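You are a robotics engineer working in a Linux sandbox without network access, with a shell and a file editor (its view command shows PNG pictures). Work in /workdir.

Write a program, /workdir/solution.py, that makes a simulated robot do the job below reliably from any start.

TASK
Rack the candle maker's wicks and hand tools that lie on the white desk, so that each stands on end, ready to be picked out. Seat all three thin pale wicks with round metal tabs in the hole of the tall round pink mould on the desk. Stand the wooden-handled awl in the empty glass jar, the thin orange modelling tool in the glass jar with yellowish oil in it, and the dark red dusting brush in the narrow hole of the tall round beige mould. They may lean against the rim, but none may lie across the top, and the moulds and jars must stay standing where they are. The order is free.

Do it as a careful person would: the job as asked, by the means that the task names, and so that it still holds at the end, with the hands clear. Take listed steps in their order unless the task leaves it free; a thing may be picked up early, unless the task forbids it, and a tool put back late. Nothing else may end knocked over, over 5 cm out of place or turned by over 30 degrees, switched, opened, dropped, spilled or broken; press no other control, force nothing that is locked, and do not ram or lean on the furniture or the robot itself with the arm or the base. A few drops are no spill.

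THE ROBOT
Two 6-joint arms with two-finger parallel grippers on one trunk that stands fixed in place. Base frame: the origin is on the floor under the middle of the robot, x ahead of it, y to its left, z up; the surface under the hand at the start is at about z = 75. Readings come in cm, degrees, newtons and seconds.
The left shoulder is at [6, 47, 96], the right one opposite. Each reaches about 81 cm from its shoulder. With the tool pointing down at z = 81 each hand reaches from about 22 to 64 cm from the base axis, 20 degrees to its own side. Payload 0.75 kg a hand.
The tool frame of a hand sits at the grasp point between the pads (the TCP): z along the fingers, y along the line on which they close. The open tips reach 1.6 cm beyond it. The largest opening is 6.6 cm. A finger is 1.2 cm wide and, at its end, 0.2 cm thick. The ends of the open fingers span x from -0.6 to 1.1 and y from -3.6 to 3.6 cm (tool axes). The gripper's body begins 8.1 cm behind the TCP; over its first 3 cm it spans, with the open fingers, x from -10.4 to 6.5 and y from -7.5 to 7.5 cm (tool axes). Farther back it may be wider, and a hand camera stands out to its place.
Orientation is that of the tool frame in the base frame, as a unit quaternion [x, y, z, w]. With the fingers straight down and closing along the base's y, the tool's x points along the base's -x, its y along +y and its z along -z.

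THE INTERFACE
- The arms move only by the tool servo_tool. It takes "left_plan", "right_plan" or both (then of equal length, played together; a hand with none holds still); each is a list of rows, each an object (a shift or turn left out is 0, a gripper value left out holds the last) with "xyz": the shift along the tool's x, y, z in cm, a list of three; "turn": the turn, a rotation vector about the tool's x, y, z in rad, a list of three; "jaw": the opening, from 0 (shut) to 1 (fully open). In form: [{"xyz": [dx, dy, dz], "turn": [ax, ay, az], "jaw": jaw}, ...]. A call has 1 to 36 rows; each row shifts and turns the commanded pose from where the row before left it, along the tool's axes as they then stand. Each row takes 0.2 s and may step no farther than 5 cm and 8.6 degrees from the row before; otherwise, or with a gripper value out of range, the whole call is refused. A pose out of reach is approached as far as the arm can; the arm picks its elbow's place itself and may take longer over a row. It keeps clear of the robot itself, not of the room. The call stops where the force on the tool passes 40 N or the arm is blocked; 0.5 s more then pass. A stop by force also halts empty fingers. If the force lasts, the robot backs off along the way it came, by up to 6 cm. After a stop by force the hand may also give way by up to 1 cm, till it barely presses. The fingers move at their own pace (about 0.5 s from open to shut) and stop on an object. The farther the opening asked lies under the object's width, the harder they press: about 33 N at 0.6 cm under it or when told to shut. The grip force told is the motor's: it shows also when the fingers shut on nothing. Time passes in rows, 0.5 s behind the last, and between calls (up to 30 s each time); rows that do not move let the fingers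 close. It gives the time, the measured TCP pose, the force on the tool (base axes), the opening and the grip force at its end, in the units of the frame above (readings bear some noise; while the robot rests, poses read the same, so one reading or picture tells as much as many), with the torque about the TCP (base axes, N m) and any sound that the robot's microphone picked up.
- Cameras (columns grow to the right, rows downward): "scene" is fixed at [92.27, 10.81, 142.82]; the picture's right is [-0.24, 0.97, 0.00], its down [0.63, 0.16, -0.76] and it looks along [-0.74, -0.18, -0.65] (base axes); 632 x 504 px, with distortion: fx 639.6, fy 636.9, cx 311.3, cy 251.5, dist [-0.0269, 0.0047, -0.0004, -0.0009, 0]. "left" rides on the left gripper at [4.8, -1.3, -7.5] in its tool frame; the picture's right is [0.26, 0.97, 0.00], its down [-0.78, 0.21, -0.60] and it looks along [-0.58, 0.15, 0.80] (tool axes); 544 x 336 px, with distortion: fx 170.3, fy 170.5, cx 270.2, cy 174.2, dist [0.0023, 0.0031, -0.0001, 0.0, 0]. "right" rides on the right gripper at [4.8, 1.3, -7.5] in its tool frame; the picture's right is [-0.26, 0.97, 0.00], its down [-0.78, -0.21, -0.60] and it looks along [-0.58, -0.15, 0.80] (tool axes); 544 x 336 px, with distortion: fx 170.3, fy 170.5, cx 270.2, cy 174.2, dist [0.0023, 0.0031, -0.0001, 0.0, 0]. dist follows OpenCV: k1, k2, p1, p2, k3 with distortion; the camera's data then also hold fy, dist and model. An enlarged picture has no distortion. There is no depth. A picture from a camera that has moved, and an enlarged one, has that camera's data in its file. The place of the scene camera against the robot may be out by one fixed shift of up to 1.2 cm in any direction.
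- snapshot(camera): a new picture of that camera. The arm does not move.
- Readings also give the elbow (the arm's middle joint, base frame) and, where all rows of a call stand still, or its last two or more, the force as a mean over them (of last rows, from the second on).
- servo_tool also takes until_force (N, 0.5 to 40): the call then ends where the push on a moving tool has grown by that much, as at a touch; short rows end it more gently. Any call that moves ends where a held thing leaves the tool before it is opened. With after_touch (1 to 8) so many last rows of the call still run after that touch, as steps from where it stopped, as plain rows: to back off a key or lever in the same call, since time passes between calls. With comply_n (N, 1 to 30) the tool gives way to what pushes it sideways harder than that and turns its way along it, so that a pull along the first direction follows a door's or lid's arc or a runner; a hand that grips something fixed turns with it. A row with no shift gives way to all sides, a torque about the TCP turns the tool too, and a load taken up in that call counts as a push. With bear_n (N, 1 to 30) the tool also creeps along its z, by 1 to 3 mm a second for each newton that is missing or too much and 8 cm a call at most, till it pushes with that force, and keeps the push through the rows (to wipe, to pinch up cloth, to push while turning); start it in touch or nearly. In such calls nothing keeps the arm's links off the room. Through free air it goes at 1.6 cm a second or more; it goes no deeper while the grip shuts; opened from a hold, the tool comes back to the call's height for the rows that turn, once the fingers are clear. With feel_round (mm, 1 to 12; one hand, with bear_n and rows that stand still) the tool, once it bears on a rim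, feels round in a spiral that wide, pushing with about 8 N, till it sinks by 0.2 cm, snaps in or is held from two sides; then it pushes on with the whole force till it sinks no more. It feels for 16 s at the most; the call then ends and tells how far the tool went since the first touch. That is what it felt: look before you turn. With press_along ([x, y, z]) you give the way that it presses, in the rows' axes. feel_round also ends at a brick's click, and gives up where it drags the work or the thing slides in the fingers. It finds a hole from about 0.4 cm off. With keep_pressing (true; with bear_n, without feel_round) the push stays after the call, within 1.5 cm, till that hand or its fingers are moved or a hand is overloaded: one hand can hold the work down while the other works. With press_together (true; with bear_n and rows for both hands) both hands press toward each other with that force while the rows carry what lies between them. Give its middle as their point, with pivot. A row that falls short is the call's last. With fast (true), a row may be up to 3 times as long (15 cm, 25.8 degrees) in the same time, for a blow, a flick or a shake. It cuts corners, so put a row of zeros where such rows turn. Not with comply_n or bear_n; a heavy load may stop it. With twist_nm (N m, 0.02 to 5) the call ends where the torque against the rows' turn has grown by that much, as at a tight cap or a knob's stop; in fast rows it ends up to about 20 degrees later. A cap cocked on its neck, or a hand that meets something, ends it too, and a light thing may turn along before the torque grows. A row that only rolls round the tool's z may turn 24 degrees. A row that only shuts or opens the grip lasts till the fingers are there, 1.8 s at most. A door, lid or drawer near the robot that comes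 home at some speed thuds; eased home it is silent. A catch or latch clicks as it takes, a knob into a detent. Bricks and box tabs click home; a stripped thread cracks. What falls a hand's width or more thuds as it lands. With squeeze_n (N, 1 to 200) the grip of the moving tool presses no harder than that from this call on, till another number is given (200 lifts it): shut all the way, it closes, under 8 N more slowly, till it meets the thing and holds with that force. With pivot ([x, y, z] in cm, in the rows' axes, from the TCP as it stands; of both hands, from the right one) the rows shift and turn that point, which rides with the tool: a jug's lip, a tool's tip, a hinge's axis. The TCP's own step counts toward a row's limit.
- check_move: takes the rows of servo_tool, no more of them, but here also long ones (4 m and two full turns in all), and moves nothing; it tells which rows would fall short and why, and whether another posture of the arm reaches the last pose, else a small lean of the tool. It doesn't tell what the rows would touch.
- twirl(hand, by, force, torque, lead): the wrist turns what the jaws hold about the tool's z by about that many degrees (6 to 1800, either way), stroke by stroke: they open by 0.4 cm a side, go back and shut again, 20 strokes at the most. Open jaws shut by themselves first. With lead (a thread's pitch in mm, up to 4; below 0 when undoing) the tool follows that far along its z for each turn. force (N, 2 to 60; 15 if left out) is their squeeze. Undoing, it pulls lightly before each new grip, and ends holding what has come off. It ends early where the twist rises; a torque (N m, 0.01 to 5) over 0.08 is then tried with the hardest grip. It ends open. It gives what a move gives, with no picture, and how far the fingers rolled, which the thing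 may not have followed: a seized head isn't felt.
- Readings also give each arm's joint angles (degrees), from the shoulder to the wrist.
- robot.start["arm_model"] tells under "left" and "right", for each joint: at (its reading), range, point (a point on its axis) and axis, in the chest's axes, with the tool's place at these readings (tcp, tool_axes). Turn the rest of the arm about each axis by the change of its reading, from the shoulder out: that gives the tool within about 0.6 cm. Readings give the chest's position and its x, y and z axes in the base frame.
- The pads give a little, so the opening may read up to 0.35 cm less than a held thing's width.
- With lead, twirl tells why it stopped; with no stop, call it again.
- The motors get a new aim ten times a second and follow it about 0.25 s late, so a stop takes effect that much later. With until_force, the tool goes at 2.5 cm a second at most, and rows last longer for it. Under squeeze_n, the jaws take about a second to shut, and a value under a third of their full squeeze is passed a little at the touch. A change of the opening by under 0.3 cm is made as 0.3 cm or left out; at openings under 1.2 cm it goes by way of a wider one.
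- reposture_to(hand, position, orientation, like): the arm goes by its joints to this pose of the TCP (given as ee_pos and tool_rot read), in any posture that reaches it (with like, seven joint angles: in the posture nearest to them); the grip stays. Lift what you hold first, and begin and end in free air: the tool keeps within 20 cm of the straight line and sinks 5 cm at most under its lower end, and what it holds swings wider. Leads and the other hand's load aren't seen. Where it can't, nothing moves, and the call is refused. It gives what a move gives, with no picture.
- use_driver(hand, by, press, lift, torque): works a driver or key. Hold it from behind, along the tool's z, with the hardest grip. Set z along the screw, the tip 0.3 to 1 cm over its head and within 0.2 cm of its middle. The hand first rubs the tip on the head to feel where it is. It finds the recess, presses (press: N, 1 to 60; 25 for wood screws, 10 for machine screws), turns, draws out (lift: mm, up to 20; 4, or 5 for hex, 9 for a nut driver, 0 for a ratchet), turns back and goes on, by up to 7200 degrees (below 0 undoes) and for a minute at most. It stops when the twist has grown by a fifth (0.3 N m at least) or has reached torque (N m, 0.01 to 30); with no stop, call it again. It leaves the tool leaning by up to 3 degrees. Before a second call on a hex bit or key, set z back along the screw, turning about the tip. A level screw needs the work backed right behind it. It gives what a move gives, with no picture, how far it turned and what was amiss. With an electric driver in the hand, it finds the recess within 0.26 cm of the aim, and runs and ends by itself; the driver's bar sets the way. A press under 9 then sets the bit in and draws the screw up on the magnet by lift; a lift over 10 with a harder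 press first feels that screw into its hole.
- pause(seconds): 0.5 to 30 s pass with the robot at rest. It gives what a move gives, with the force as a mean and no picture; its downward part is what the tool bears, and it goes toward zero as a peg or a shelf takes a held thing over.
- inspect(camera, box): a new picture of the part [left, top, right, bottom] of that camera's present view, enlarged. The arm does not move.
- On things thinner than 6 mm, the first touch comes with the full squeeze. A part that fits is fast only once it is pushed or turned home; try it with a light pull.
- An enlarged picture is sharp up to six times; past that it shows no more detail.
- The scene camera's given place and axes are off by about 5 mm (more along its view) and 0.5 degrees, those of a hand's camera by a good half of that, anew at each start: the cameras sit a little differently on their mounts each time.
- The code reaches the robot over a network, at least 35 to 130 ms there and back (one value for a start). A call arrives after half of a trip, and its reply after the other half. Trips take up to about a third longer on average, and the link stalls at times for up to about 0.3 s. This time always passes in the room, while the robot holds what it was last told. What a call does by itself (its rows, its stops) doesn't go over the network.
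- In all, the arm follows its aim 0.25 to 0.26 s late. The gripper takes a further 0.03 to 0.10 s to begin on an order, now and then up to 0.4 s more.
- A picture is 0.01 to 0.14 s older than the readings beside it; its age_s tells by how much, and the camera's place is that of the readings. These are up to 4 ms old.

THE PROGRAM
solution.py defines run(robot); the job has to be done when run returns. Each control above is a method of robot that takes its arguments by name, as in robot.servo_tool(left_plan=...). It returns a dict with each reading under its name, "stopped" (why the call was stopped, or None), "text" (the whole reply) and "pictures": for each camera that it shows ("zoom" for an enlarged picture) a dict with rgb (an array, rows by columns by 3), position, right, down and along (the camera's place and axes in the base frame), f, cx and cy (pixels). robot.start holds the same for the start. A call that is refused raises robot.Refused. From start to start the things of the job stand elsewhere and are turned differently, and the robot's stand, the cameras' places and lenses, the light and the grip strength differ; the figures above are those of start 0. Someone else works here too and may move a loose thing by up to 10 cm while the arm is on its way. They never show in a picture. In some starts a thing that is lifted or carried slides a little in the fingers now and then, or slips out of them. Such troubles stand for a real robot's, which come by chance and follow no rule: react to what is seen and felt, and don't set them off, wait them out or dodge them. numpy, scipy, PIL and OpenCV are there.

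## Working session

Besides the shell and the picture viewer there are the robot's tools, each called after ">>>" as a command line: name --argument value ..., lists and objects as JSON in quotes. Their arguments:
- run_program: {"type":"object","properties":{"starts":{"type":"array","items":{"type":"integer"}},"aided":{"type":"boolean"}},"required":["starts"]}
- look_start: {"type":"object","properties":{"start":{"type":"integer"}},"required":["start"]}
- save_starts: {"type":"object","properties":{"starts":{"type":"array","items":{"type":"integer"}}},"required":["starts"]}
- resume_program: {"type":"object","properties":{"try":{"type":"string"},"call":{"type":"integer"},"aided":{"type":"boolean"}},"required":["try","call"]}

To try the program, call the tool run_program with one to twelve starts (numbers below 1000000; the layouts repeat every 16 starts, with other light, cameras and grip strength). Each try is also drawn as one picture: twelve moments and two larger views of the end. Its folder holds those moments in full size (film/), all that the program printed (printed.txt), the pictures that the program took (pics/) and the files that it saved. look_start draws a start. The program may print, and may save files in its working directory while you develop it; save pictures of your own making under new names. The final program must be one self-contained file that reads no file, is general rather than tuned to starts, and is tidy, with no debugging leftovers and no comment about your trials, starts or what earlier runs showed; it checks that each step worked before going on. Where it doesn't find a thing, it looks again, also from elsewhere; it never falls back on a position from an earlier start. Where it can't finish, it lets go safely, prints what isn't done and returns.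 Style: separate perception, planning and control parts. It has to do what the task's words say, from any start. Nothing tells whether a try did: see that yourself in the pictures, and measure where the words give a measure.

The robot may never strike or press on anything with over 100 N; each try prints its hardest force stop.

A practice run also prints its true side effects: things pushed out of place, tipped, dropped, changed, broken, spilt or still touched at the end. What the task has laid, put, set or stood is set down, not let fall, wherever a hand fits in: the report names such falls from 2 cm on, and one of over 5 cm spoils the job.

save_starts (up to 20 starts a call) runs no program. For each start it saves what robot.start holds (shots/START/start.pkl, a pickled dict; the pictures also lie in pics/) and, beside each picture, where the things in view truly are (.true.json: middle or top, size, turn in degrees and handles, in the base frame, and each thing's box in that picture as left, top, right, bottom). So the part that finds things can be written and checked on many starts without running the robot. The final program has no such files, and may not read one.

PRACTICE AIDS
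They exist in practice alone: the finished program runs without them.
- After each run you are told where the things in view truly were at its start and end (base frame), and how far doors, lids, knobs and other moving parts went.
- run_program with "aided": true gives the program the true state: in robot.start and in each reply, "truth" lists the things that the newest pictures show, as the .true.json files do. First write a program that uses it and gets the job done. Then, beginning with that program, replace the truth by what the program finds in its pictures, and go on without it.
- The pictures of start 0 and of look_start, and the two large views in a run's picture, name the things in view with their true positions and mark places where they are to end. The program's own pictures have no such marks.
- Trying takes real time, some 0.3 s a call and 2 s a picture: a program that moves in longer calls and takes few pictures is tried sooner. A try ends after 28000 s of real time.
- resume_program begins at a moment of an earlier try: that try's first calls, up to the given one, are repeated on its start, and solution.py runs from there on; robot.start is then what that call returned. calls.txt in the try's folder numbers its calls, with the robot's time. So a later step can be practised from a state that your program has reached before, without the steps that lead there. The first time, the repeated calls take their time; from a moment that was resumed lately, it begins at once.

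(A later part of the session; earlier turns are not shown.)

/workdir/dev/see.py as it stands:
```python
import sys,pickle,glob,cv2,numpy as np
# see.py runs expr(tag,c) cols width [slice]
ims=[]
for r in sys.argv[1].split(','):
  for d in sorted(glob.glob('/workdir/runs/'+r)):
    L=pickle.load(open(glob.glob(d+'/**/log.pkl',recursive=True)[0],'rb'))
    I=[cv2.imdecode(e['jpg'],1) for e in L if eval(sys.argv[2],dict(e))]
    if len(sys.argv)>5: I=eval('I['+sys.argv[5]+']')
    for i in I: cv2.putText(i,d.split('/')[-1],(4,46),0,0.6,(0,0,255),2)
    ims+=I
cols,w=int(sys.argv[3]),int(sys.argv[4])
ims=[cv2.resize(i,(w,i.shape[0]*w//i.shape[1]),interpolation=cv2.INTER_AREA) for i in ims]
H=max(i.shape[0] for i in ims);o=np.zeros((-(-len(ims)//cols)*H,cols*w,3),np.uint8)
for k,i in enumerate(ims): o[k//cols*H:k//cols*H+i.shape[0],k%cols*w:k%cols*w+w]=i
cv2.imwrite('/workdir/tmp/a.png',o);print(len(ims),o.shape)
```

View /workdir/tmp/a.png

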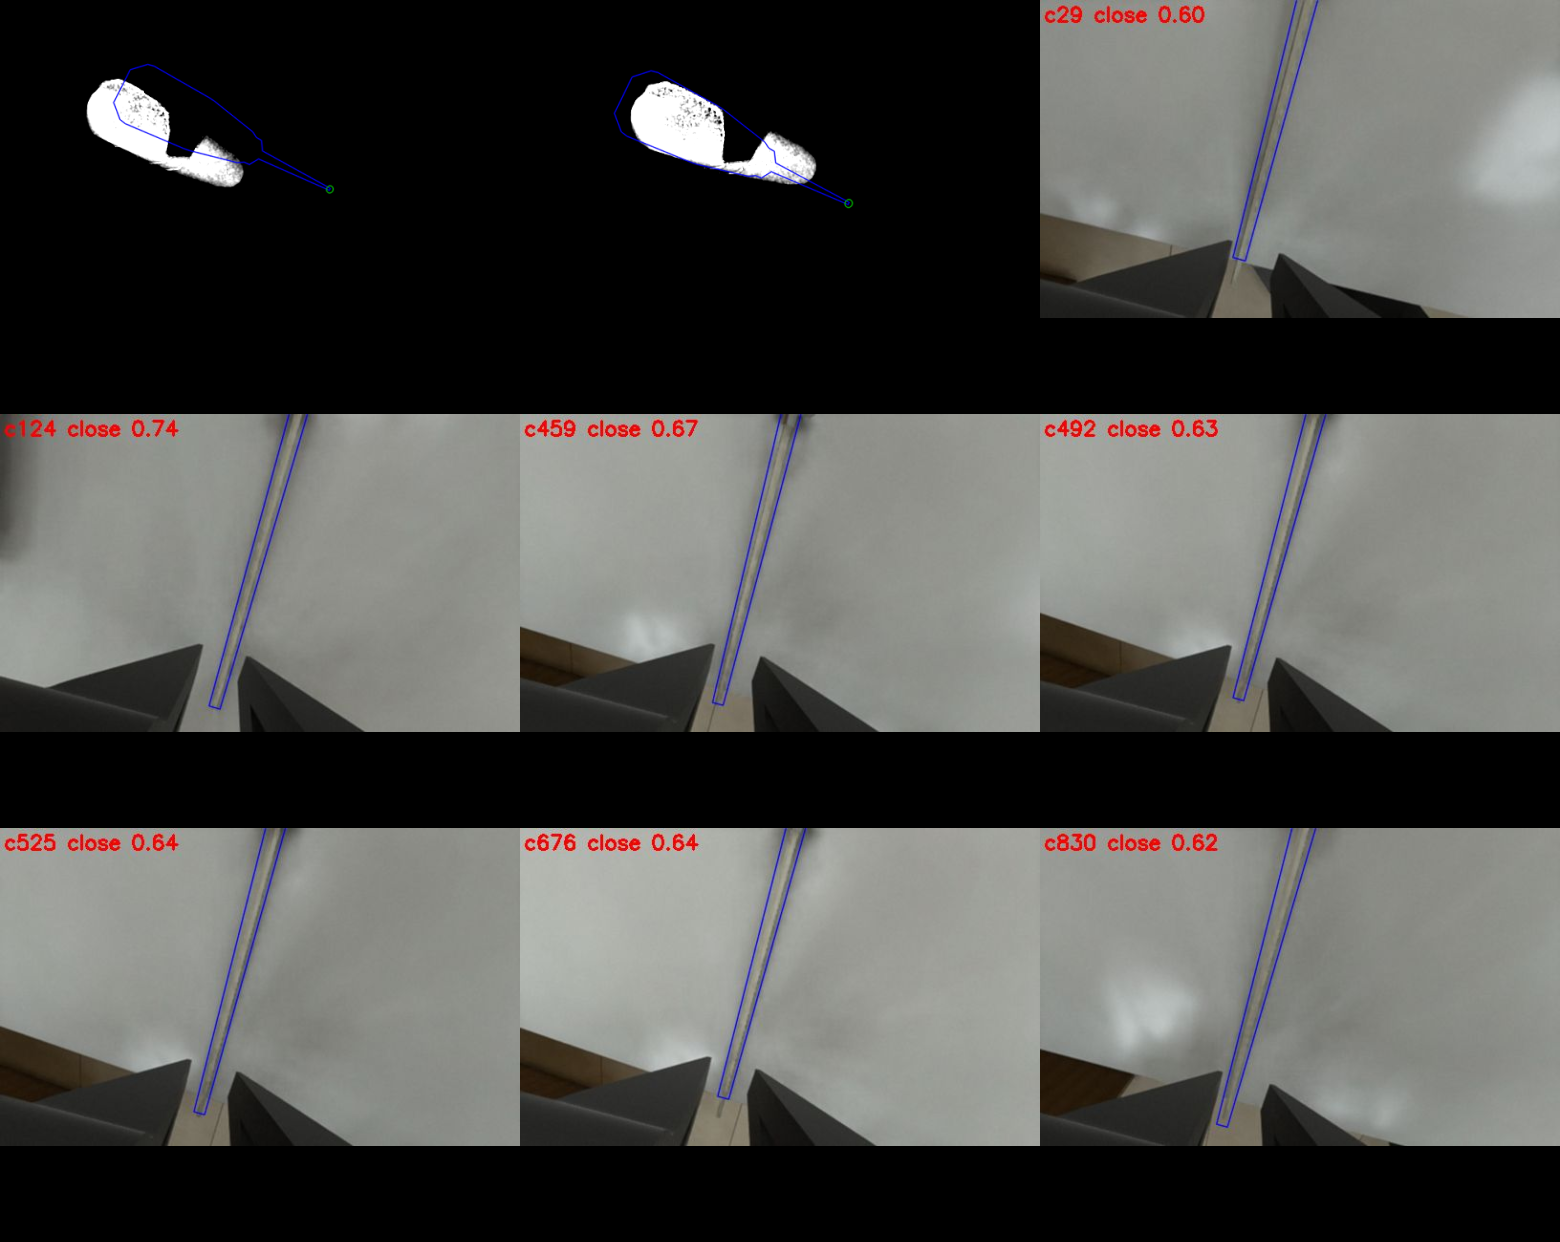

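```bash
cd /workdir && sed -n 213,222p runs/020_start2/calls.txt | tr '\n' ';'; grep "RACK" runs/020_start5/out.txt | tail -1;  grep "RACK mod" runs/020_start2/out.txt; grep -h -A3 "left the tool" runs/020_start2/out.txt | cut -c1-200; grep -l "left the tool" runs/*/printed.txt; python dev/see.py 020_start2,020_start10 "(tag=='held' and 205<c<214 and args[0][1]!='wick') or (tag=='tab' and c in (209,213,267,271))" 3 520
```

```text
213 184.6 s inspect;214 184.8 s snapshot;215 185.6 s servo_tool;216 186.4 s servo_tool;217 187.2 s servo_tool;218 188.1 s servo_tool;219 189.6 s servo_tool;220 191.1 s servo_tool;221 191.2 s check_move;222 196.5 s servo_tool; 538 c816 RACK wick [26.26 37.38 75.32] 22.7 left [  7.   1. -10.  -5.] [-28.  -2. 141.   0.  53. 154.]
 145 c170 RACK modelling tool [44.04 -8.64 75.45] 2.0 right [12.2 -1.  25.  -5. ] [ 56.  31.  92. -29.  44.  81.]
Trying again: stopped in row 1 (right hand): the held thing left the tool; the commanded pose is now the measured one
 200 c230   standing 0/0 views 2
 200 c231       true
 205 c244 survey scene p 1.01 [52.7 20.2] b 0.92 [ 45.  -21.6] j 0.99 [54.5  6.9] e 0.86 [44.  -2.3] | a 1.06 [34.  0.] m 1.04 [63. -5.] b 0.96 [ 36. -35.]
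runs/015_start14/printed.txt
runs/020_start2/printed.txt
4 (828, 1560, 3)
```

View /workdir/tmp/a.png

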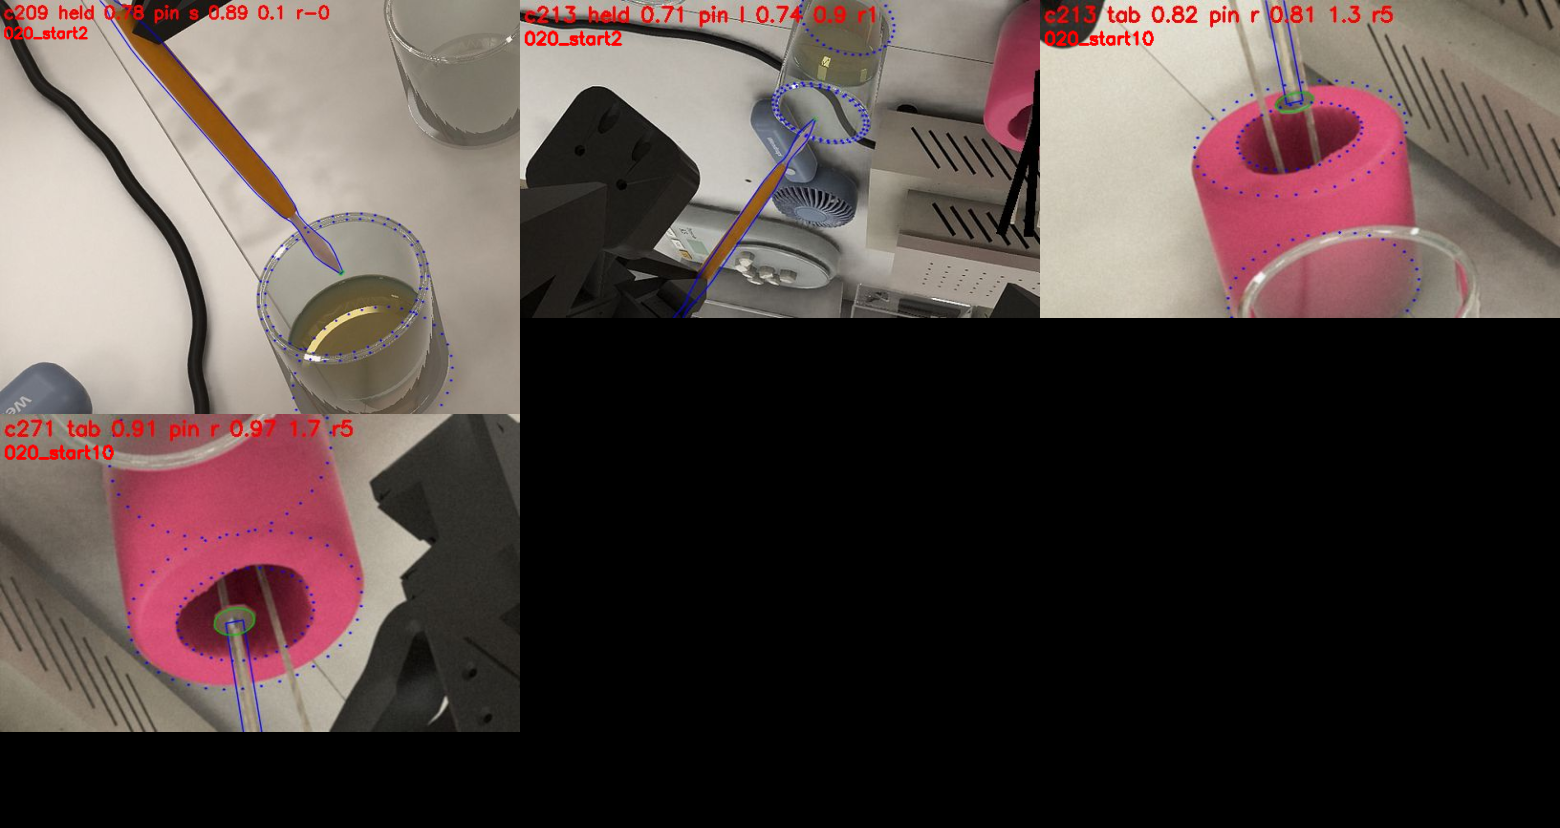

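```bash
cd /workdir && wc -l src/* && cat src/1_head.py src/2_perception.py
```

```text
  246 src/1_head.py
  543 src/2_perception.py
  341 src/3_planning.py
  146 src/4_control.py
  346 src/5_job.py
 1622 total
"""Racks a candle maker's wicks and hand tools: each is stood on end in its mould or jar.

Every loose thing is treated as a rod. One hand pinches it off the desk under the eye of its own
camera and turns it upright; the scene camera and the other hand's camera then measure where its
foot is against the mouth of its holder, and it is lowered to the holder's floor and let go.

Parts: things and geometry, perception, planning, control, and the job that ties them together.
Lengths are in cm and in the base frame, angles in radians unless they say otherwise.
"""
import contextlib
import copy
import itertools
from dataclasses import dataclass, field, replace
from typing import NamedTuple

import cv2
import numpy as np
from scipy.spatial.transform import Rotation

# ======================================================================================
# Things and geometry
# ======================================================================================

DEG = np.pi / 180
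EX, EY, UP = np.eye(3)
DESK_Z = 75.0
WORK_X, WORK_Y = (19.0, 66.0), (-56.0, 50.0)      # the part of the desk that the hands reach
HANDS = ("left", "right")


@dataclass(frozen=True)
class HolderKind:
    """A round mould or jar. Heights count from the desk."""
    name: str
    radius: float
    height: float
    hole: float             # radius
    floor: float            # to which a rod is lowered
    colour: tuple           # redness and yellowness against the white desk; of a jar, its content's
    glass: bool = False


@dataclass(frozen=True)
class RodKind:
    """A long thing. Distances count from its foot, the end that goes into the holder."""
    name: str
    count: int
    holder: HolderKind
    profile: tuple          # (distance, radius) from foot to head
    colour: tuple
    body: tuple             # the stretch that has that colour
    rest: tuple             # height of foot and head over the desk where it lies
    grips: tuple            # where it may be held, the best first
    opening: float          # of the jaws as they go round it
    release: float          # the same as they let go
    slant: float            # liked best between the fingers and the square to the rod, degrees
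    lean: float             # with which it is set down, degrees
    seat: float             # of its foot from the holder's middle, the way that it leans
    tab: float = 0.0        # radius of the disc at its foot
    reversible: bool = False

    @property
    def length(self):
        return self.profile[-1][0]

    @property
    def thickness(self):
        return 2 * self.radius(self.grips[0])

    def radius(self, distance):
        return np.interp(distance, *zip(*self.profile))


PINK_MOULD = HolderKind("pink mould", radius=3.4, height=6.0, hole=2.0, floor=2.1, colour=(0.88, -0.37))
BEIGE_MOULD = HolderKind("beige mould", radius=3.5, height=6.0, hole=1.5, floor=3.4, colour=(0.04, 0.1))
EMPTY_JAR = HolderKind("empty jar", radius=3.1, height=6.8, hole=2.85, floor=0.7, colour=(), glass=True)
OIL_JAR = replace(EMPTY_JAR, name="jar with oil", colour=(0.1, 0.36))
HOLDER_KINDS = (PINK_MOULD, BEIGE_MOULD, OIL_JAR, EMPTY_JAR)

WICK = RodKind(
    "wick", 3, PINK_MOULD, profile=((0, 0.1), (10, 0.1)),
    colour=(0.04, 0.13), body=(0.4, 10), rest=(0.58, 0.08), grips=(7.8, 7.0),
    opening=1.5, release=0.8, slant=5, lean=0, seat=0.65, tab=0.58)
MODELLING_TOOL = RodKind(
    "modelling tool", 1, OIL_JAR,
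    profile=((0, 0.05), (1.2, 0.35), (2.6, 0.17), (3.3, 0.17), (3.35, 0.28), (5, 0.45),
             (12.2, 0.45), (13.85, 0.28), (13.9, 0.17), (14.6, 0.17), (16, 0.35), (17.2, 0.05)),
    colour=(0.37, 0.88), body=(3.35, 13.85), rest=(0.45, 0.45), grips=(10.2, 11.2, 9.4, 12.2),
    opening=2.4, release=2.4, slant=20, lean=27, seat=-1.6, reversible=True)
AWL = RodKind(
    "awl", 1, EMPTY_JAR,
    profile=((0, 0.03), (5.1, 0.12), (5.15, 0.35), (5.95, 0.37), (6, 0.45), (9, 0.72), (13, 0.8),
             (13.8, 0.45)),
    colour=(0.27, 0.49), body=(6, 13.8), rest=(0.65, 0.8), grips=(10.6, 11.6, 9.6),
    opening=3.2, release=3.2, slant=20, lean=27, seat=-1.6)
BRUSH = RodKind(
    "brush", 1, BEIGE_MOULD,
    profile=((0, 0.27), (8, 0.53), (11.5, 0.48), (13.6, 0.55), (14.8, 0.68), (16.2, 0.2)),
    colour=(0.56, -0.05), body=(0, 11.5), rest=(0.45, 0.68), grips=(8.6, 9.8, 7.4, 11),
    opening=2.6, release=2.6, slant=20, lean=15, seat=-0.2)
ROD_KINDS = (WICK, MODELLING_TOOL, AWL, BRUSH)


def unit(v):
    return v / np.maximum(np.linalg.norm(v, axis=-1, keepdims=True), 1e-9)


def level(v):
    """The horizontal part of a vector."""
    return v * [1.0, 1.0, 0.0]


def heading(azimuth, elevation=0.0):
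    azimuth, elevation = np.broadcast_arrays(azimuth, elevation)
    flat = np.cos(elevation)
    return np.stack([flat * np.cos(azimuth), flat * np.sin(azimuth), np.sin(elevation)], -1)


def turn(axis, angle):
    """Rotation matrices about unit axes."""
    return Rotation.from_rotvec(np.asarray(angle)[..., None] * axis).as_matrix()


def turn_between(a, b):
    """The least rotation that takes the unit vector a to b."""
    normal = np.cross(a, b)
    return turn(unit(normal), np.arctan2(np.linalg.norm(normal, axis=-1), np.sum(a * b, -1)))


def segment_distance(points, a, b):
    share = np.clip(np.sum((points - a) * (b - a), -1) / np.sum((b - a) ** 2, -1), 0, 1)
    return np.linalg.norm(points - a - share[..., None] * (b - a), axis=-1)


def combinations(*choices):
    """One array for each list of choices; together they run through all combinations."""
    return np.array(np.meshgrid(*choices, indexing="ij"), float).reshape(len(choices), -1)


class Pose(NamedTuple):
    """Place and axes of a hand's tool frame; it may also hold a whole batch of them."""
    pos: np.ndarray
    rot: np.ndarray

    def shifted(self, by):
        return Pose(self.pos + by, self.rot)

    def pick(self, index):
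        return Pose(self.pos[index], self.rot[index])


@dataclass(eq=False)
class Rod:
    """A long thing in space; it may also hold a whole batch of places for it."""
    kind: RodKind
    foot: np.ndarray
    axis: np.ndarray
    score: float = 0.0

    def at(self, distance):
        if np.ndim(distance):
            return self.foot[..., None, :] + distance[:, None] * self.axis[..., None, :]
        return self.foot + distance * self.axis

    @property
    def head(self):
        return self.at(self.kind.length)

    @property
    def middle(self):
        """Of its body."""
        return self.at(np.mean(self.kind.body))

    def shifted(self, by):
        return replace(self, foot=self.foot + by)

    def reversed(self):
        return replace(self, foot=self.head, axis=-self.axis)

    def in_tool(self, pose):
        return Rod(self.kind, (self.foot - pose.pos) @ pose.rot, self.axis @ pose.rot)

    def in_base(self, pose):
        return Rod(self.kind, pose.pos + pose.rot @ self.foot, pose.rot @ self.axis)


def lying_rod(kind, middle, direction):
    """The rod as it rests on the desk, with its head that way from the middle of its body."""
    along = unit(level(direction))
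    foot = level(middle) - np.mean(kind.body) * along + (DESK_Z + kind.rest[0]) * UP
    return Rod(kind, foot, unit(kind.length * along + (kind.rest[1] - kind.rest[0]) * UP))


@dataclass(eq=False)
class Holder:
    """A mould or jar in its place. Its score is 0 while it is only remembered, not seen."""
    kind: HolderKind
    mouth: np.ndarray
    score: float = 0.0
    axis: np.ndarray = field(default_factory=UP.copy)

    def at(self, height):
        return self.mouth + np.multiply.outer(np.subtract(height, self.kind.height), UP)

    def shifted(self, by):
        return replace(self, mouth=self.mouth + by)


@dataclass
class Desk:
    """What is known of the things. Racked rods are kept relative to their holder's mouth."""
    holders: dict = field(default_factory=dict)
    lying: list = field(default_factory=list)
    racked: list = field(default_factory=list)
    blanks: list = field(default_factory=list)      # places where a close look found no rod

    def standing(self):
        return [rod.shifted(self.holders[rod.kind.holder].mouth) for rod in self.racked
                if rod.kind.holder in self.holders]

    def mates(self, kind):
        return [rod for rod in self.racked if rod.kind is kind]

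    def missing(self, kind):
        return kind.count - len(self.mates(kind))

    def wanted(self):
        """The kinds of rods that aren't all racked yet."""
        return list(filter(self.missing, ROD_KINDS))

    def shift(self, by):
        for holder in self.holders.values():
            holder.mouth = holder.mouth + by
        for rod in self.lying:
            rod.foot = rod.foot + by


class Setback(Exception):
    """A step did not work out; the job takes a new look at the desk and tries again."""


class Surprise(Setback):
    """A thing is not where it was seen, which is no fault of the way the arm came to it."""



# ======================================================================================
# Perception
# ======================================================================================

PLAN_DETAIL = 14.0          # pixels per cm in a plan of the desk
SURE_ROD, SURE_HOLDER = 0.45, 0.72          # the least scores of things that count as seen
DESK_SPOTS = combinations(np.arange(*WORK_X, 1.5), np.arange(*WORK_Y, 1.5), (DESK_Z,)).T


def ramp(value, zero, one):
    return np.clip((value - zero) / (one - zero), 0, 1)


def blurred(layer, sigma):
    return cv2.GaussianBlur(layer, (0, 0), sigma) if sigma else layer


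class View:
    """A picture, the pinhole camera that took it, and the layers that things are sought in.

    Tint is the logarithm of the white desk's colour. Where the picture shows nothing, it is black."""

    def __init__(self, rgb, place, matrix, tint):
        self.rgb, self.place, self.matrix, self.tint = rgb, place, matrix, tint
        self.blur = 0.0
        self._layers = {}

    @classmethod
    def of(cls, picture, tint=None):
        lens = np.array([[picture["f"], 0, picture["cx"]], [0, picture["f"], picture["cy"]], [0, 0, 1]])
        axes = np.array([picture["right"], picture["down"], picture["along"]])
        view = cls(np.asarray(picture["rgb"], np.float32), np.array(picture["position"], float), lens @ axes, tint)
        if tint is None:
            colours = np.log(view.sample(view.rgb, DESK_SPOTS[None])[0] + 8)
            whiteness = colours.min(1)
            view.tint = np.median(colours[whiteness > np.sort(whiteness)[-20] - 0.4], 0)
        return view

    def but(self, **changes):
        """The same picture with another place or blur."""
        view = copy.copy(self)
        vars(view).update(changes)
        return view

    def without(self, rods):
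        """The same picture with the rods blacked out, so that they are not taken for others."""
        rgb = self.rgb.copy()
        for rod in rods:
            side = (rod.kind.thickness / 2 + 0.15) * unit(np.cross(rod.axis, rod.foot - self.place))
            head = rod.head + 0.5 * rod.axis
            corners = np.array([rod.foot - side, rod.foot + side, head + side, head - side])
            cv2.fillConvexPoly(rgb, np.int32(self.project(corners).round()), (0, 0, 0))
        return View(rgb, self.place, self.matrix, self.tint)

    @property
    def size(self):
        return np.array(self.rgb.shape[1::-1])

    def project(self, points):
        rays = (points - self.place).reshape(-1, 3) @ self.matrix.T
        return (rays[:, :2] / np.maximum(rays[:, 2:], 0.5)).reshape(*points.shape[:-1], 2)

    def cast(self, pixels, z):
        """Where the rays through the pixels reach the height z."""
        rays = np.insert(np.asarray(pixels, float), 2, 1, axis=-1) @ np.linalg.inv(self.matrix).T
        return self.place + rays * (z - self.place[2]) / rays[..., 2:]

    def sample(self, layer, points):
        pixels = self.project(points).astype(np.float32).reshape(len(points), -1, 2)
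        return cv2.remap(layer, pixels, None, cv2.INTER_LINEAR).reshape(points.shape[:-1] + layer.shape[2:])

    def layer(self, make, *arguments):
        """What make draws from this picture, blurred; each is worked out once."""
        sharp, soft = ((make, arguments, blur) for blur in (0.0, self.blur))
        if sharp not in self._layers:
            self._layers[sharp] = make(self.but(blur=0.0), *arguments).astype(np.float32)
        if soft not in self._layers:
            self._layers[soft] = blurred(self._layers[sharp], self.blur)
        return self._layers[soft]

    def outline(self, lines):
        """How well edges run along the pieces of lines given by their points: 1 at best, 0 by chance."""
        across, down = np.moveaxis(unit(np.diff(self.project(lines), axis=-2)), -1, 0)
        edge = self.sample(self.layer(edges), (lines[..., 1:, :] + lines[..., :-1, :]) / 2)
        return edge[..., 0] * (down ** 2 - across ** 2) - 2 * edge[..., 1] * across * down


def tones(view):
    """Brightness, redness and yellowness against the desk, as logarithms."""
    red, green, blue = np.moveaxis(np.log(blurred(view.rgb, 0.7) + 8) - view.tint, -1, 0)
    bright = np.maximum(red, green)
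    return np.dstack([bright - np.percentile(bright[::4, ::4], 92), red - green, green - blue])


def edges(view):
    """Edges as vectors up to 1 long, at twice the angle of their normal, so that their sign drops out."""
    weighted = view.layer(tones) * np.float32([1.0, 1.0, 1.5])
    dx, dy = (cv2.Sobel(weighted, -1, *order, scale=1 / 8) for order in ((1, 0), (0, 1)))
    xx, yy, xy = (blurred(product.sum(2), 0.8) for product in (dx * dx, dy * dy, dx * dy))
    return np.dstack([xx - yy, 2 * xy]) / (np.sqrt(xx + yy) * (np.sqrt(xx + yy) + 0.015) + 1e-9)[..., None]


def shown(view):
    """0 on the black robot and where there is no picture."""
    bright, red, _ = np.moveaxis(view.layer(tones), -1, 0)
    return ramp(bright + 2 * np.maximum(red - 0.15, 0), -1.1, -0.8)


def likeness(view, colour):
    """1 where the picture has the colour. A pale one differs so little from the desk that it is given
    a gentle slope, on which only the contrast to the surroundings counts."""
    bright, red, yellow = np.moveaxis(view.layer(tones), -1, 0)
    strength = np.dot(colour, colour)
    if strength < 0.05:
        return 4 * np.exp(-5 * np.sqrt((red - colour[0]) ** 2 + (yellow - colour[1]) ** 2
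                                       + (0.2 * np.minimum(bright + 0.4, 0)) ** 2))
    along = (red * colour[0] + yellow * colour[1]) / strength
    aside = np.abs(red * colour[1] - yellow * colour[0]) / strength
    return ramp(along, 0.5, 0.75) * ramp(along, 1.55, 1.3) * ramp(aside, 0.3, 0.15)


def plan_view(tiles, low, high):
    """Joins pictures from one place into the view of a camera there that looks straight down at the
    part of the desk between the corners low and high."""
< truncated lines 378-499 >
...der_scores, lambda x, y: holder.shifted(x * EX + y * EY), (reach, reach), (0.15, 0.15))


def peaks(layer, spacing, most):
    """Rows and columns of the highest local maxima."""
    tops = np.argwhere((layer > 0) & (layer >= cv2.dilate(layer, np.ones((spacing, spacing), np.uint8))))
    return tops[np.argsort(-layer[tuple(tops.T)])[:most]]


def on_desk(points):
    return np.all((points[..., :2] > (WORK_X[0], WORK_Y[0])) & (points[..., :2] < (WORK_X[1], WORK_Y[1])), -1)


def seek_holders(plan, kind, known):
    """Likely places of a holder of that shape in a plan of the desk: the known ones, and where
    edges form a ring as wide as its mouth."""
    scale = (plan.place[2] - DESK_Z) / (plan.place[2] - DESK_Z - kind.height) * PLAN_DETAIL
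    radius = scale * ((kind.hole + kind.radius) / 2 if kind.glass else kind.hole)
    down, across = np.indices((2 * int(radius) + 17,) * 2) - (int(radius) + 8)
    distance = np.hypot(across, down) + 1e-6
    ring = np.exp(-((distance - radius) / 3) ** 2) / distance ** 2
    edge = plan.layer(edges)
    votes = (cv2.filter2D(edge[..., 0], -1, ring * (across ** 2 - down ** 2))
             + cv2.filter2D(edge[..., 1], -1, ring * 2 * across * down))
    mouths = plan.cast(peaks(votes, 15, 80)[:, ::-1], DESK_Z + kind.height)
    mouths = mouths[on_desk(mouths)]
    if len(mouths):
        mouths = mouths[np.argsort(-holder_scores(plan.but(blur=1.5), Holder(kind, mouths)))[:8]]
    return [fit_holder(plan, Holder(kind, mouth), 0.6) for mouth in [*known, *mouths]]


def find_holders(plan, desk):
    """The holders in a plan of the desk. One that is still where it was is taken on less evidence."""
    found = {}
    for kind in HOLDER_KINDS:
        known = [desk.holders[kind].mouth] if kind in desk.holders else []
        best = SURE_HOLDER
        for holder in seek_holders(plan, kind, known):
            score = holder.score + sum(0.2 * (np.linalg.norm(holder.mouth - mouth) < 1) for mouth in known)
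            free = all(np.linalg.norm(holder.mouth - other.mouth) > 5.5
                       for other in found.values() if other.kind is not kind)
            if score > best and free:
                found[kind], best = holder, score
    return found


def tab_shade(view, rod):
    """From -1 to 1, how much darker than the desk round it the foot of a lying rod is."""
    side = np.cross(UP, rod.axis)[None]
    tab = arc(rod.foot[None], side, UP[None], 0.6 * rod.kind.tab, np.arange(0, 360, 30))
    round_it = arc(rod.foot[None], side, -rod.axis[None], 3 * rod.kind.tab, np.arange(-30, 211, 20))
    tab, round_it = (view.sample(view.layer(tones), points)[..., 0] for points in (tab, round_it))
    return np.tanh((np.percentile(round_it, 35) - tab.mean()) / 0.15)


def desk_share(view, rod):
    """How much of what is beside a lying rod looks like the white desk."""
    aside = (rod.kind.thickness / 2 + 0.8) * np.cross(UP, rod.axis)
    spots = rod.at(np.linspace(0, rod.kind.length, 12)) + np.array([[aside], [-aside]])
    bright, red, yellow = view.sample(view.layer(tones), spots).T
    return np.mean((bright > -0.6) & (np.hypot(red, yellow) < 0.13))


def seek_rods(plan, kind):
    """Likely places of a rod of that kind in a plan of the desk, starting from thin streaks of its colour."""
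    width = int(PLAN_DETAIL * (2 * kind.thickness + 0.3)) | 1
    thin = cv2.morphologyEx(plan.layer(likeness, kind.colour), cv2.MORPH_TOPHAT, np.ones((width, width), np.uint8))
    seeds = peaks(blurred(np.minimum(thin, 1), max(width / 8, 1.5)) - 0.2, 15, 1000)
    seeds = plan.cast(seeds[:, ::-1], DESK_Z + np.mean(kind.rest))
    directions = heading(np.arange(0, 360, 2 if kind.tab else 4) * DEG)
    leads = []
    for seed in seeds[on_desk(seeds)][:100 * kind.count]:
        scores = rod_scores(plan, lying_rod(kind, seed, directions))
        forth = directions[scores.argmax()]
        back = directions[np.argmax(scores + (directions @ forth < -0.9))]
        leads.append((scores.max(), seed, (forth, back)))
    rods = []
    for _, seed, ways in sorted(leads, key=lambda lead: -lead[0]):
        if len(rods) < kind.count + 4 and all(segment_distance(seed, rod.foot, rod.head) > 0.6 for rod in rods):
            ways = [fit_lying(plan, lying_rod(kind, seed, way), (5, 0.6), 3 * DEG) for way in ways]
            rod = max(ways, key=lambda way: way.score + 0.5 * tab_shade(plan, way))
            if all(np.linalg.norm(rod.middle - other.middle) > 1 for other in rods):
                rods.append(rod)
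    return rods


def rod_distance(rod, foot, head):
    """How far most of the rod's body is from the line between the two points."""
    return np.median(segment_distance(rod.at(np.linspace(*rod.kind.body, 7)), foot, head))


def clearest(rods, desk, spacing):
    """Of all that was taken for lying rods the clearest: one in each place, and no more than are missing."""
    kept = []
    for rod in sorted(rods, key=lambda each: -each.score):
        if (sum(other.kind is rod.kind for other in kept) < desk.missing(rod.kind)
                and all(rod_distance(rod, other.foot, other.head) > spacing for other in kept)):
            kept.append(rod)
    return kept


def find_rods(plan, desk):
    """The rods that lie in a plan of the desk, leaving out those that stand in the holders."""
    def in_plan(points):
        return plan.cast(plan.project(np.array(points)), DESK_Z + 0.4)

    found = []
    for rod in (rod for kind in desk.wanted() for rod in seek_rods(plan, kind)):
        rod.score -= 0.15 * sum(np.linalg.norm(rod.middle - blank) < 4 for blank in desk.blanks)
        taken = [rod_distance(rod, *in_plan([other.foot, other.head])) < 2.0 for other in desk.standing()]
        for holder in desk.holders.values():
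            taken.append(segment_distance(holder.at(0), rod.foot, rod.head) < holder.kind.radius - 0.7)
            if holder.kind is rod.kind.holder and desk.mates(rod.kind):
                taken.append(segment_distance(in_plan(holder.mouth), rod.foot, rod.head) < holder.kind.hole + 0.5)
        if rod.score > SURE_ROD and desk_share(plan, rod) > 0.3 and not any(taken):
            found.append(rod)
    return clearest(found, desk, 1.0)


def sight_holder(view, holder, reach, step):
    """Where the holder seems to be to a camera that is turned against its readings. Reach and step
    count aside, up, round the line of sight and, if given, along it."""
    sight = holder.mouth - view.place
    side = unit(np.cross(UP, sight))

    def vary(aside, up, roll, farther=0.0):
        swing = turn(up * side + aside * np.cross(side, unit(sight)) + roll * sight, 1 / np.linalg.norm(sight))
        mouth = view.place + swing @ sight + farther * (swing @ unit(sight))
        return Holder(holder.kind, mouth, axis=swing @ holder.axis)

    return best_fit(view.but(blur=1.0), holder_scores, vary, reach, step, rounds=2)


def pin(view, seen, holder):
    """The view with its camera moved so that the seen holder comes to where that is thought to be.
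    Whatever it shows near the holder is then right relative to it."""
    back = turn_between(seen.axis, UP)
    return view.but(place=holder.mouth + back @ (view.place - seen.mouth), matrix=view.matrix @ back.T)


def across_sight(view, rod):
    """Two directions square to the line of sight to the rod: across the rod and along it."""
    side = unit(np.cross(rod.axis, rod.middle - view.place))
    return side, unit(np.cross(rod.middle - view.place, side))


def fit_held(view, rod, reach):
    """The rod in the air as the view shows it, at the distance where it is thought to be."""
    side, up = across_sight(view, rod)
    centre = np.mean(rod.kind.body)
    fine = 1.0 if rod.kind.tab else 2.0

    def vary(ahead, aside, angle, nod):
        axis = unit(rod.axis + angle * side + nod * np.cross(side, rod.axis))
        return Rod(rod.kind, rod.middle + ahead * up + aside * side - centre * axis, axis)

    return best_fit(view, rod_scores, vary, (max(reach, 2.0), reach, (5 + 3 * reach) * DEG, 6 * DEG),
                    (0.3, 0.12 * fine, 1.5 * DEG * fine, 6 * DEG))


class Sighting(NamedTuple):
    eye: np.ndarray
    rod: Rod
    marks: list             # distance from the foot, and doubts across and along the rod


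def sight_rod(view, rod, reach, roll):
    """What a pinned view, whose camera may be rolled by that much, shows of a rod in the air, or
    None. If need be, it is sought farther off."""
    for wider in (1, 1.8):
        seen = fit_held(view, rod, wider * reach)
        if seen.score > SURE_ROD:
            return Sighting(view.place, seen, [(at, 0.08 + roll * (at + 2), 0.3 + 0.03 * at) for at in rod.kind.body])
    return None


def sight_tab(view, rod):
    """What a pinned view shows of the tab of a rod that is close over its holder, or None. The
    stems are all alike, but those that stand in the holder show no tab."""
    side, up = across_sight(view, rod)
    seen = best_fit(view, tab_scores, lambda a, b: rod.shifted(a * side + b * up), (2.0, 1.6), (0.1, 0.1))
    return Sighting(view.place, seen, [(0.0, 0.12, 0.18)]) if seen.score > SURE_ROD else None


def fuse(sightings, expected, mouth):
    """The rod that best explains what pinned views show of it, by least squares on its foot and
    head. Also gives how far its foot may be off: without bounds, if the views disagree."""
    length = expected.kind.length
    rows, values = [], []

    def claim(direction, shares, rod, doubt):
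        rows.append(np.outer(shares, direction).ravel() / doubt)
        values.append(rows[-1] @ np.r_[rod.foot, rod.head])

    for direction, doubt in ((EX, 2.5), (EY, 2.5), (UP, 1.0)):
        claim(direction, (0.3, 0.7), expected, doubt)
        claim(direction, (-1, 1), expected, 4 * DEG * length)
    claim(expected.axis, (-1, 1), expected, 0.02)
    for eye, rod, marks in sightings:
        side = unit(np.cross(rod.axis, rod.foot - eye))
        for distance, across, along in marks:
            shares = (1 - distance / length, distance / length)
            claim(side, shares, rod, across)
            claim(unit(np.cross(side, rod.at(distance) - eye)), shares, rod, along)
    rows, values = np.array(rows), np.array(values)
    spread = np.linalg.inv(rows.T @ rows)
    foot, head = np.split(spread @ rows.T @ values, 2)
    misfit = np.sum((rows @ np.r_[foot, head] - values) ** 2) / (len(rows) - 6)
    doubt = np.sqrt(np.linalg.eigvalsh(spread[:2, :2])[-1]) if misfit < 2.2 else np.inf
    return Rod(expected.kind, foot, unit(head - foot), misfit), doubt


def find_standing(views, kind, holder, known):
    """The rods that pinned views show standing in the holder. Each has to show well in one view
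    at least, and any beyond the known ones in several; where the views leave it open, a known one
    keeps its place."""
    depth, hole = holder.kind.height - holder.kind.floor, holder.kind.hole

    def within(radius, x, y):
        return (x * EX + y * EY) * radius / np.maximum(np.hypot(x, y), radius)

    def vary(foot_x, foot_y, neck_x, neck_y):
        foot = within(hole - 1.5 * kind.tab, foot_x, foot_y) - depth * UP
        return Rod(kind, holder.mouth + foot, unit(within(hole + 0.2, neck_x, neck_y) - foot))

    def each_view(all_views, rods):
        return np.array([rod_scores(view, rods, depth - 0.2) for view in all_views])

    def scores(all_views, rods):
        strays = [np.linalg.norm(rods.head - holder.mouth - rod.head, axis=-1) for rod in known]
        bonus = 0.1 * ramp(np.min(strays, 0, initial=np.inf), 1.5, 0.5)
        return np.sqrt(np.maximum(each_view(all_views, rods), 0.1)).mean(0) ** 2 + bonus

    found = []
    reach = np.array([hole - 1.5 * kind.tab] * 2 + [hole] * 2)
    while len(found) < kind.count:
        rest = [view.without(found) for view in views]
        rod = best_fit(rest, scores, vary, reach, reach / [4, 4, 11, 11], 2)
        showings = np.sum(each_view(rest, Rod(kind, rod.foot[None], rod.axis[None])) > SURE_ROD)
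        if showings < (1 if len(found) < len(known) else 2):
            break
        found.append(rod)
    return found


class Eyes:
    """Takes enlarged pictures with the three cameras."""

    def __init__(self, robot):
        self.robot = robot
        self.scene = View.of(robot.start["pictures"]["scene"])

    def _whole(self, camera):
        return self.scene if camera == "scene" else View.of(self.robot.snapshot(camera=camera)["pictures"][camera])

    def _part(self, camera, whole, low, high):
        reply = self.robot.inspect(camera=camera, box=[int(edge) for edge in (*low, *high)])
        return View.of(reply["pictures"]["zoom"], whole.tint).but(place=whole.place)

    def look(self, camera, points, margin):
        """A view of the points with a margin round them, as far as the camera takes them in."""
        whole = self._whole(camera)
        pixels = whole.project(np.array(points)[:, None] + margin * np.r_[np.eye(3), -np.eye(3)]).reshape(-1, 2)
        low = np.clip(pixels.min(0), 0, whole.size - 40)
        return self._part(camera, whole, low, np.clip(pixels.max(0), low + 40, whole.size))

    def plan(self, camera):
        """A plan of the desk; of a hand's camera, the part under it."""
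        whole = self._whole(camera)
        spots = DESK_SPOTS
        if camera != "scene":
            spots = spots[np.linalg.norm(level(spots - whole.place), axis=1) < 32]
        tile = whole.size / 3
        stride = (whole.size - tile) / 3
        pixels = np.r_[whole.project(spots), [whole.size / 2]]
        pixels = pixels[np.all((pixels >= 0) & (pixels < whole.size), 1)]
        corners = stride * np.unique(np.clip(np.round((pixels - tile / 2) / stride), 0, 3).astype(int), axis=0)
        tiles = [self._part(camera, whole, corner, corner + tile) for corner in corners]
        return plan_view(tiles, spots.min(0)[:2] - 6, spots.max(0)[:2] + 6)

    def lying(self, hand, rod, reach):
        """The lying rod as the hand's camera shows it, or None."""
        view = self.look(hand, [rod.foot, rod.head], reach + 0.5).but(blur=0.7)
        seen = fit_lying(view, rod, (reach, reach))
        return seen if seen.score > SURE_ROD else None

    def holder(self, camera, holder, points):
        """A view of the holder and the points, pinned to the holder; None if it doesn't show that.
        The scene camera has told where the holder is, while a hand's camera has to find it first."""
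        seen, roll = holder, 0.3 * DEG
        if camera != "scene":
            wide = self.look(camera, [holder.at(4)], 10.0)
            seen, roll = sight_holder(wide, holder, (6, 6, 7 * DEG), (0.17, 0.17, 3.5 * DEG)), 4 * DEG
        points = np.r_[holder.mouth + 2 * np.array([EX, -EX, EY, -EY]), [holder.at(1.5)], points]
        view = self.look(camera, points + seen.mouth - holder.mouth, 3.0)
        seen = sight_holder(view, seen, (0.6, 0.6, roll, 2.0), (0.12, 0.12, roll / 2, 1.0))
        return pin(view, seen, holder) if seen.score > SURE_HOLDER - 0.22 else None
```

```bash
cd /workdir && sed -n 128,256p src/2_perception.py
```

```text
    matrix = np.array([[f, 0, column], [0, f, row], [0, 0, 1]]) @ np.array([EY, EX, -UP])
    size = tuple(int(n) for n in PLAN_DETAIL * np.subtract(high, low)[::-1])
    total = 0
    for tile in tiles:
        across, down = (np.clip(np.minimum(np.arange(n), np.arange(n)[::-1]) - 3, 0, 40) for n in tile.size)
        weight = np.outer(down, across).astype(np.float32)
        total = total + cv2.warpPerspective(np.dstack([tile.rgb * weight[..., None], weight]),
                                            matrix @ np.linalg.inv(tile.matrix), size)
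    return View(total[..., :3] / np.maximum(total[..., 3:], 1e-3), place, matrix, tiles[0].tint)


def arc(middle, first, second, radius, degrees):
    """Points round a batch of middles, from the direction first toward second."""
    angle = np.asarray(degrees)[:, None] * DEG
    return middle[:, None] + radius * (np.cos(angle) * first[:, None] + np.sin(angle) * second[:, None])


def rod_scores(view, rods, sunk=0.0):
    """How well each of a batch of rods shows in the view, but for a length that is sunk in a holder.

    Its body must stand out by its colour and stop at its ends, and the rest must show its outline."""
    kind = rods.kind
    side = unit(np.cross(rods.axis, rods.foot - view.place))

    def beside(distances, offsets):
        return rods.at(distances)[:, None] + np.asarray(offsets)[..., None] * side[:, None, None]

    start, end = max(kind.body[0], sunk), kind.body[1]
    near_ends = np.r_[start + 0.2, start + 0.5, end - 0.5, end - 0.2]
    past_ends = np.r_[start - 0.2, start - 0.6, end + 0.6, end + 0.2]
    distances = np.r_[near_ends, past_ends, np.linspace(start + 1, end - 1, 11)]
    radius = kind.radius(np.clip(distances, start, end))
    strip = beside(distances, [-radius - 0.2, radius + 0.2, 0 * radius, -radius / 2, radius / 2])
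    colour = view.sample(view.layer(likeness, kind.colour), strip)
    contrast = np.tanh(1.5 * np.maximum(colour[:, 2:].mean(1) - colour[:, :2].max(1), 0))
    if kind.tab:
        # An edge may pass through the pale colour, but only a stem differs from both sides alike.
        left, right, inside = np.moveaxis(view.sample(view.layer(tones), strip[:, :3]) * [0.15, 1, 1], 1, 0)
        contrast *= ramp(np.sum(unit(inside - left) * unit(inside - right), -1), -0.2, 0.3)
        across = view.sample(view.layer(tones), beside(np.zeros(1), kind.tab * np.c_[[-0.65, 0.65, -1.6, 1.6]]))
        rest = view.outline(arc(rods.foot, side, np.cross(side, rods.axis), kind.tab, np.arange(0, 361, 30)))
        rest = rest.mean(1) + 0.5 * np.tanh(4 * np.linalg.norm(across[:, :2] - across[:, 2:], axis=-1).min((1, 2)))
    else:
        bare = np.linspace(*((end, kind.length - 0.3) if end < kind.length else (0.5, start)), 8)
        rest = view.outline(beside(bare, np.outer([-1, 1], kind.radius(bare)))).mean((1, 2))
    covered = 1 - view.sample(view.layer(shown), rods.at(distances[8:]))
    body = np.maximum(contrast[:, 8:], 0.3 * covered).mean(1)
    ends = contrast[:, :4].mean(1) - contrast[:, 4:8].mean(1)
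    return body * (0.85 if sunk else 0.7 + 0.3 * rest) + 0.25 * ends


def tab_scores(view, rods):
    """How well each of a batch of upright rods shows its tab, as a grey disc before its red holder."""
    kind = rods.kind
    side = unit(np.cross(rods.axis, rods.foot - view.place))

    def grey(share):
        ring = arc(rods.foot, side, np.cross(side, rods.axis), share * kind.tab, np.arange(0, 360, 15))
        return ramp(view.sample(view.layer(tones), ring)[..., 1] / kind.holder.colour[0], 0.7, 0.15).mean(1)

    return grey(0.4) * grey(0.8) * (1 - grey(1.25))


def holder_scores(view, holders):
    """How well each of a batch of holders shows in the view, by its outline and its mouth or content."""
    kind, mouth = holders.kind, holders.mouth
    left = unit(np.cross(holders.axis, mouth - view.place))
    far = np.cross(left, holders.axis)
    all_round = np.arange(0, 361, 20)

    def ring(radius, degrees=all_round, middle=mouth):
        return arc(middle, far, left, radius, degrees)

    drops = np.linspace(0.5, 0.8 * kind.height, 6)[:, None] * holders.axis[..., None, None, :]
    flanks = view.outline(ring(kind.radius, (-95, 95))[:, :, None] - drops).mean((1, 2))
    if kind.glass:
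        rim = np.mean([view.outline(ring(1.015 * radius)) for radius in (kind.hole, kind.radius)], (0, 2))
        inside = np.hstack([ring(1.5, all_round[1::3], mouth - drop * holders.axis) for drop in (4.2, 5.5)])
        oily = np.median(view.sample(view.layer(tones), inside)[..., 2], 1) > 0.08
        return rim + 0.3 * flanks - 0.4 * (oily != (kind is OIL_JAR))
    hole = 0
    for width in (0.15, 0.35, 0.6):
        inner, outer = (view.sample(view.layer(tones), ring(kind.hole + by, all_round[1:]))[..., 0]
                        for by in (-width, width))
        hole += np.tanh((outer - inner) / 0.3).mean(1) / 3
    face = ring(0.75 * kind.radius, all_round[1:])
    face = np.minimum(view.sample(view.layer(likeness, kind.colour), face), 1).mean(1)
    return face * (0.9 * hole + 0.2 * flanks)


def best_fit(view, scores, vary, reach, step, rounds=3):
    """The thing that shows best among vary(offsets), on a grid of offsets and then on finer ones.

    Where the picture leaves it open, small offsets are preferred."""
    reach, step, best = np.array(reach, float), np.array(step, float), np.zeros(len(reach))
    pull = 0.02 / reach ** 2
    for _ in range(rounds):
        grid = best + combinations(*(np.arange(-n, n + 1) for n in np.round(reach / step))).T * step
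        parts = np.array_split(grid, len(grid) // 2000 + 1)
        values = np.concatenate([scores(view, vary(*part.T[..., None])) for part in parts])
        index = np.argmax(values - grid ** 2 @ pull)
        best, reach, step = grid[index], step, step / 3
    return replace(vary(*best[:, None]), score=values[index])


def fit_lying(view, rod, reach, swing=9 * DEG):
    """The lying rod as the view shows it, within reach (along and across) of where it is thought to be."""
    along = unit(level(rod.axis))
    across = np.cross(UP, along)
    fine = 1.0 if rod.kind.tab else 2.0

    def vary(ahead, aside, angle):
        return lying_rod(rod.kind, rod.middle + ahead * along + aside * across, along + angle * across)

    return best_fit(view, rod_scores, vary, (*reach, swing), (0.45, 0.12 * fine, 1.5 * DEG * fine))


def fit_holder(view, holder, reach):
    return best_fit(view, holder_scores, lambda x, y: holder.shifted(x * EX + y * EY), (reach, reach), (0.15, 0.15))


def peaks(layer, spacing, most):
    """Rows and columns of the highest local maxima."""
    tops = np.argwhere((layer > 0) & (layer >= cv2.dilate(layer, np.ones((spacing, spacing), np.uint8))))
    return tops[np.argsort(-layer[tuple(tops.T)])[:most]]


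def on_desk(points):
    return np.all((points[..., :2] > (WORK_X[0], WORK_Y[0])) & (points[..., :2] < (WORK_X[1], WORK_Y[1])), -1)
```

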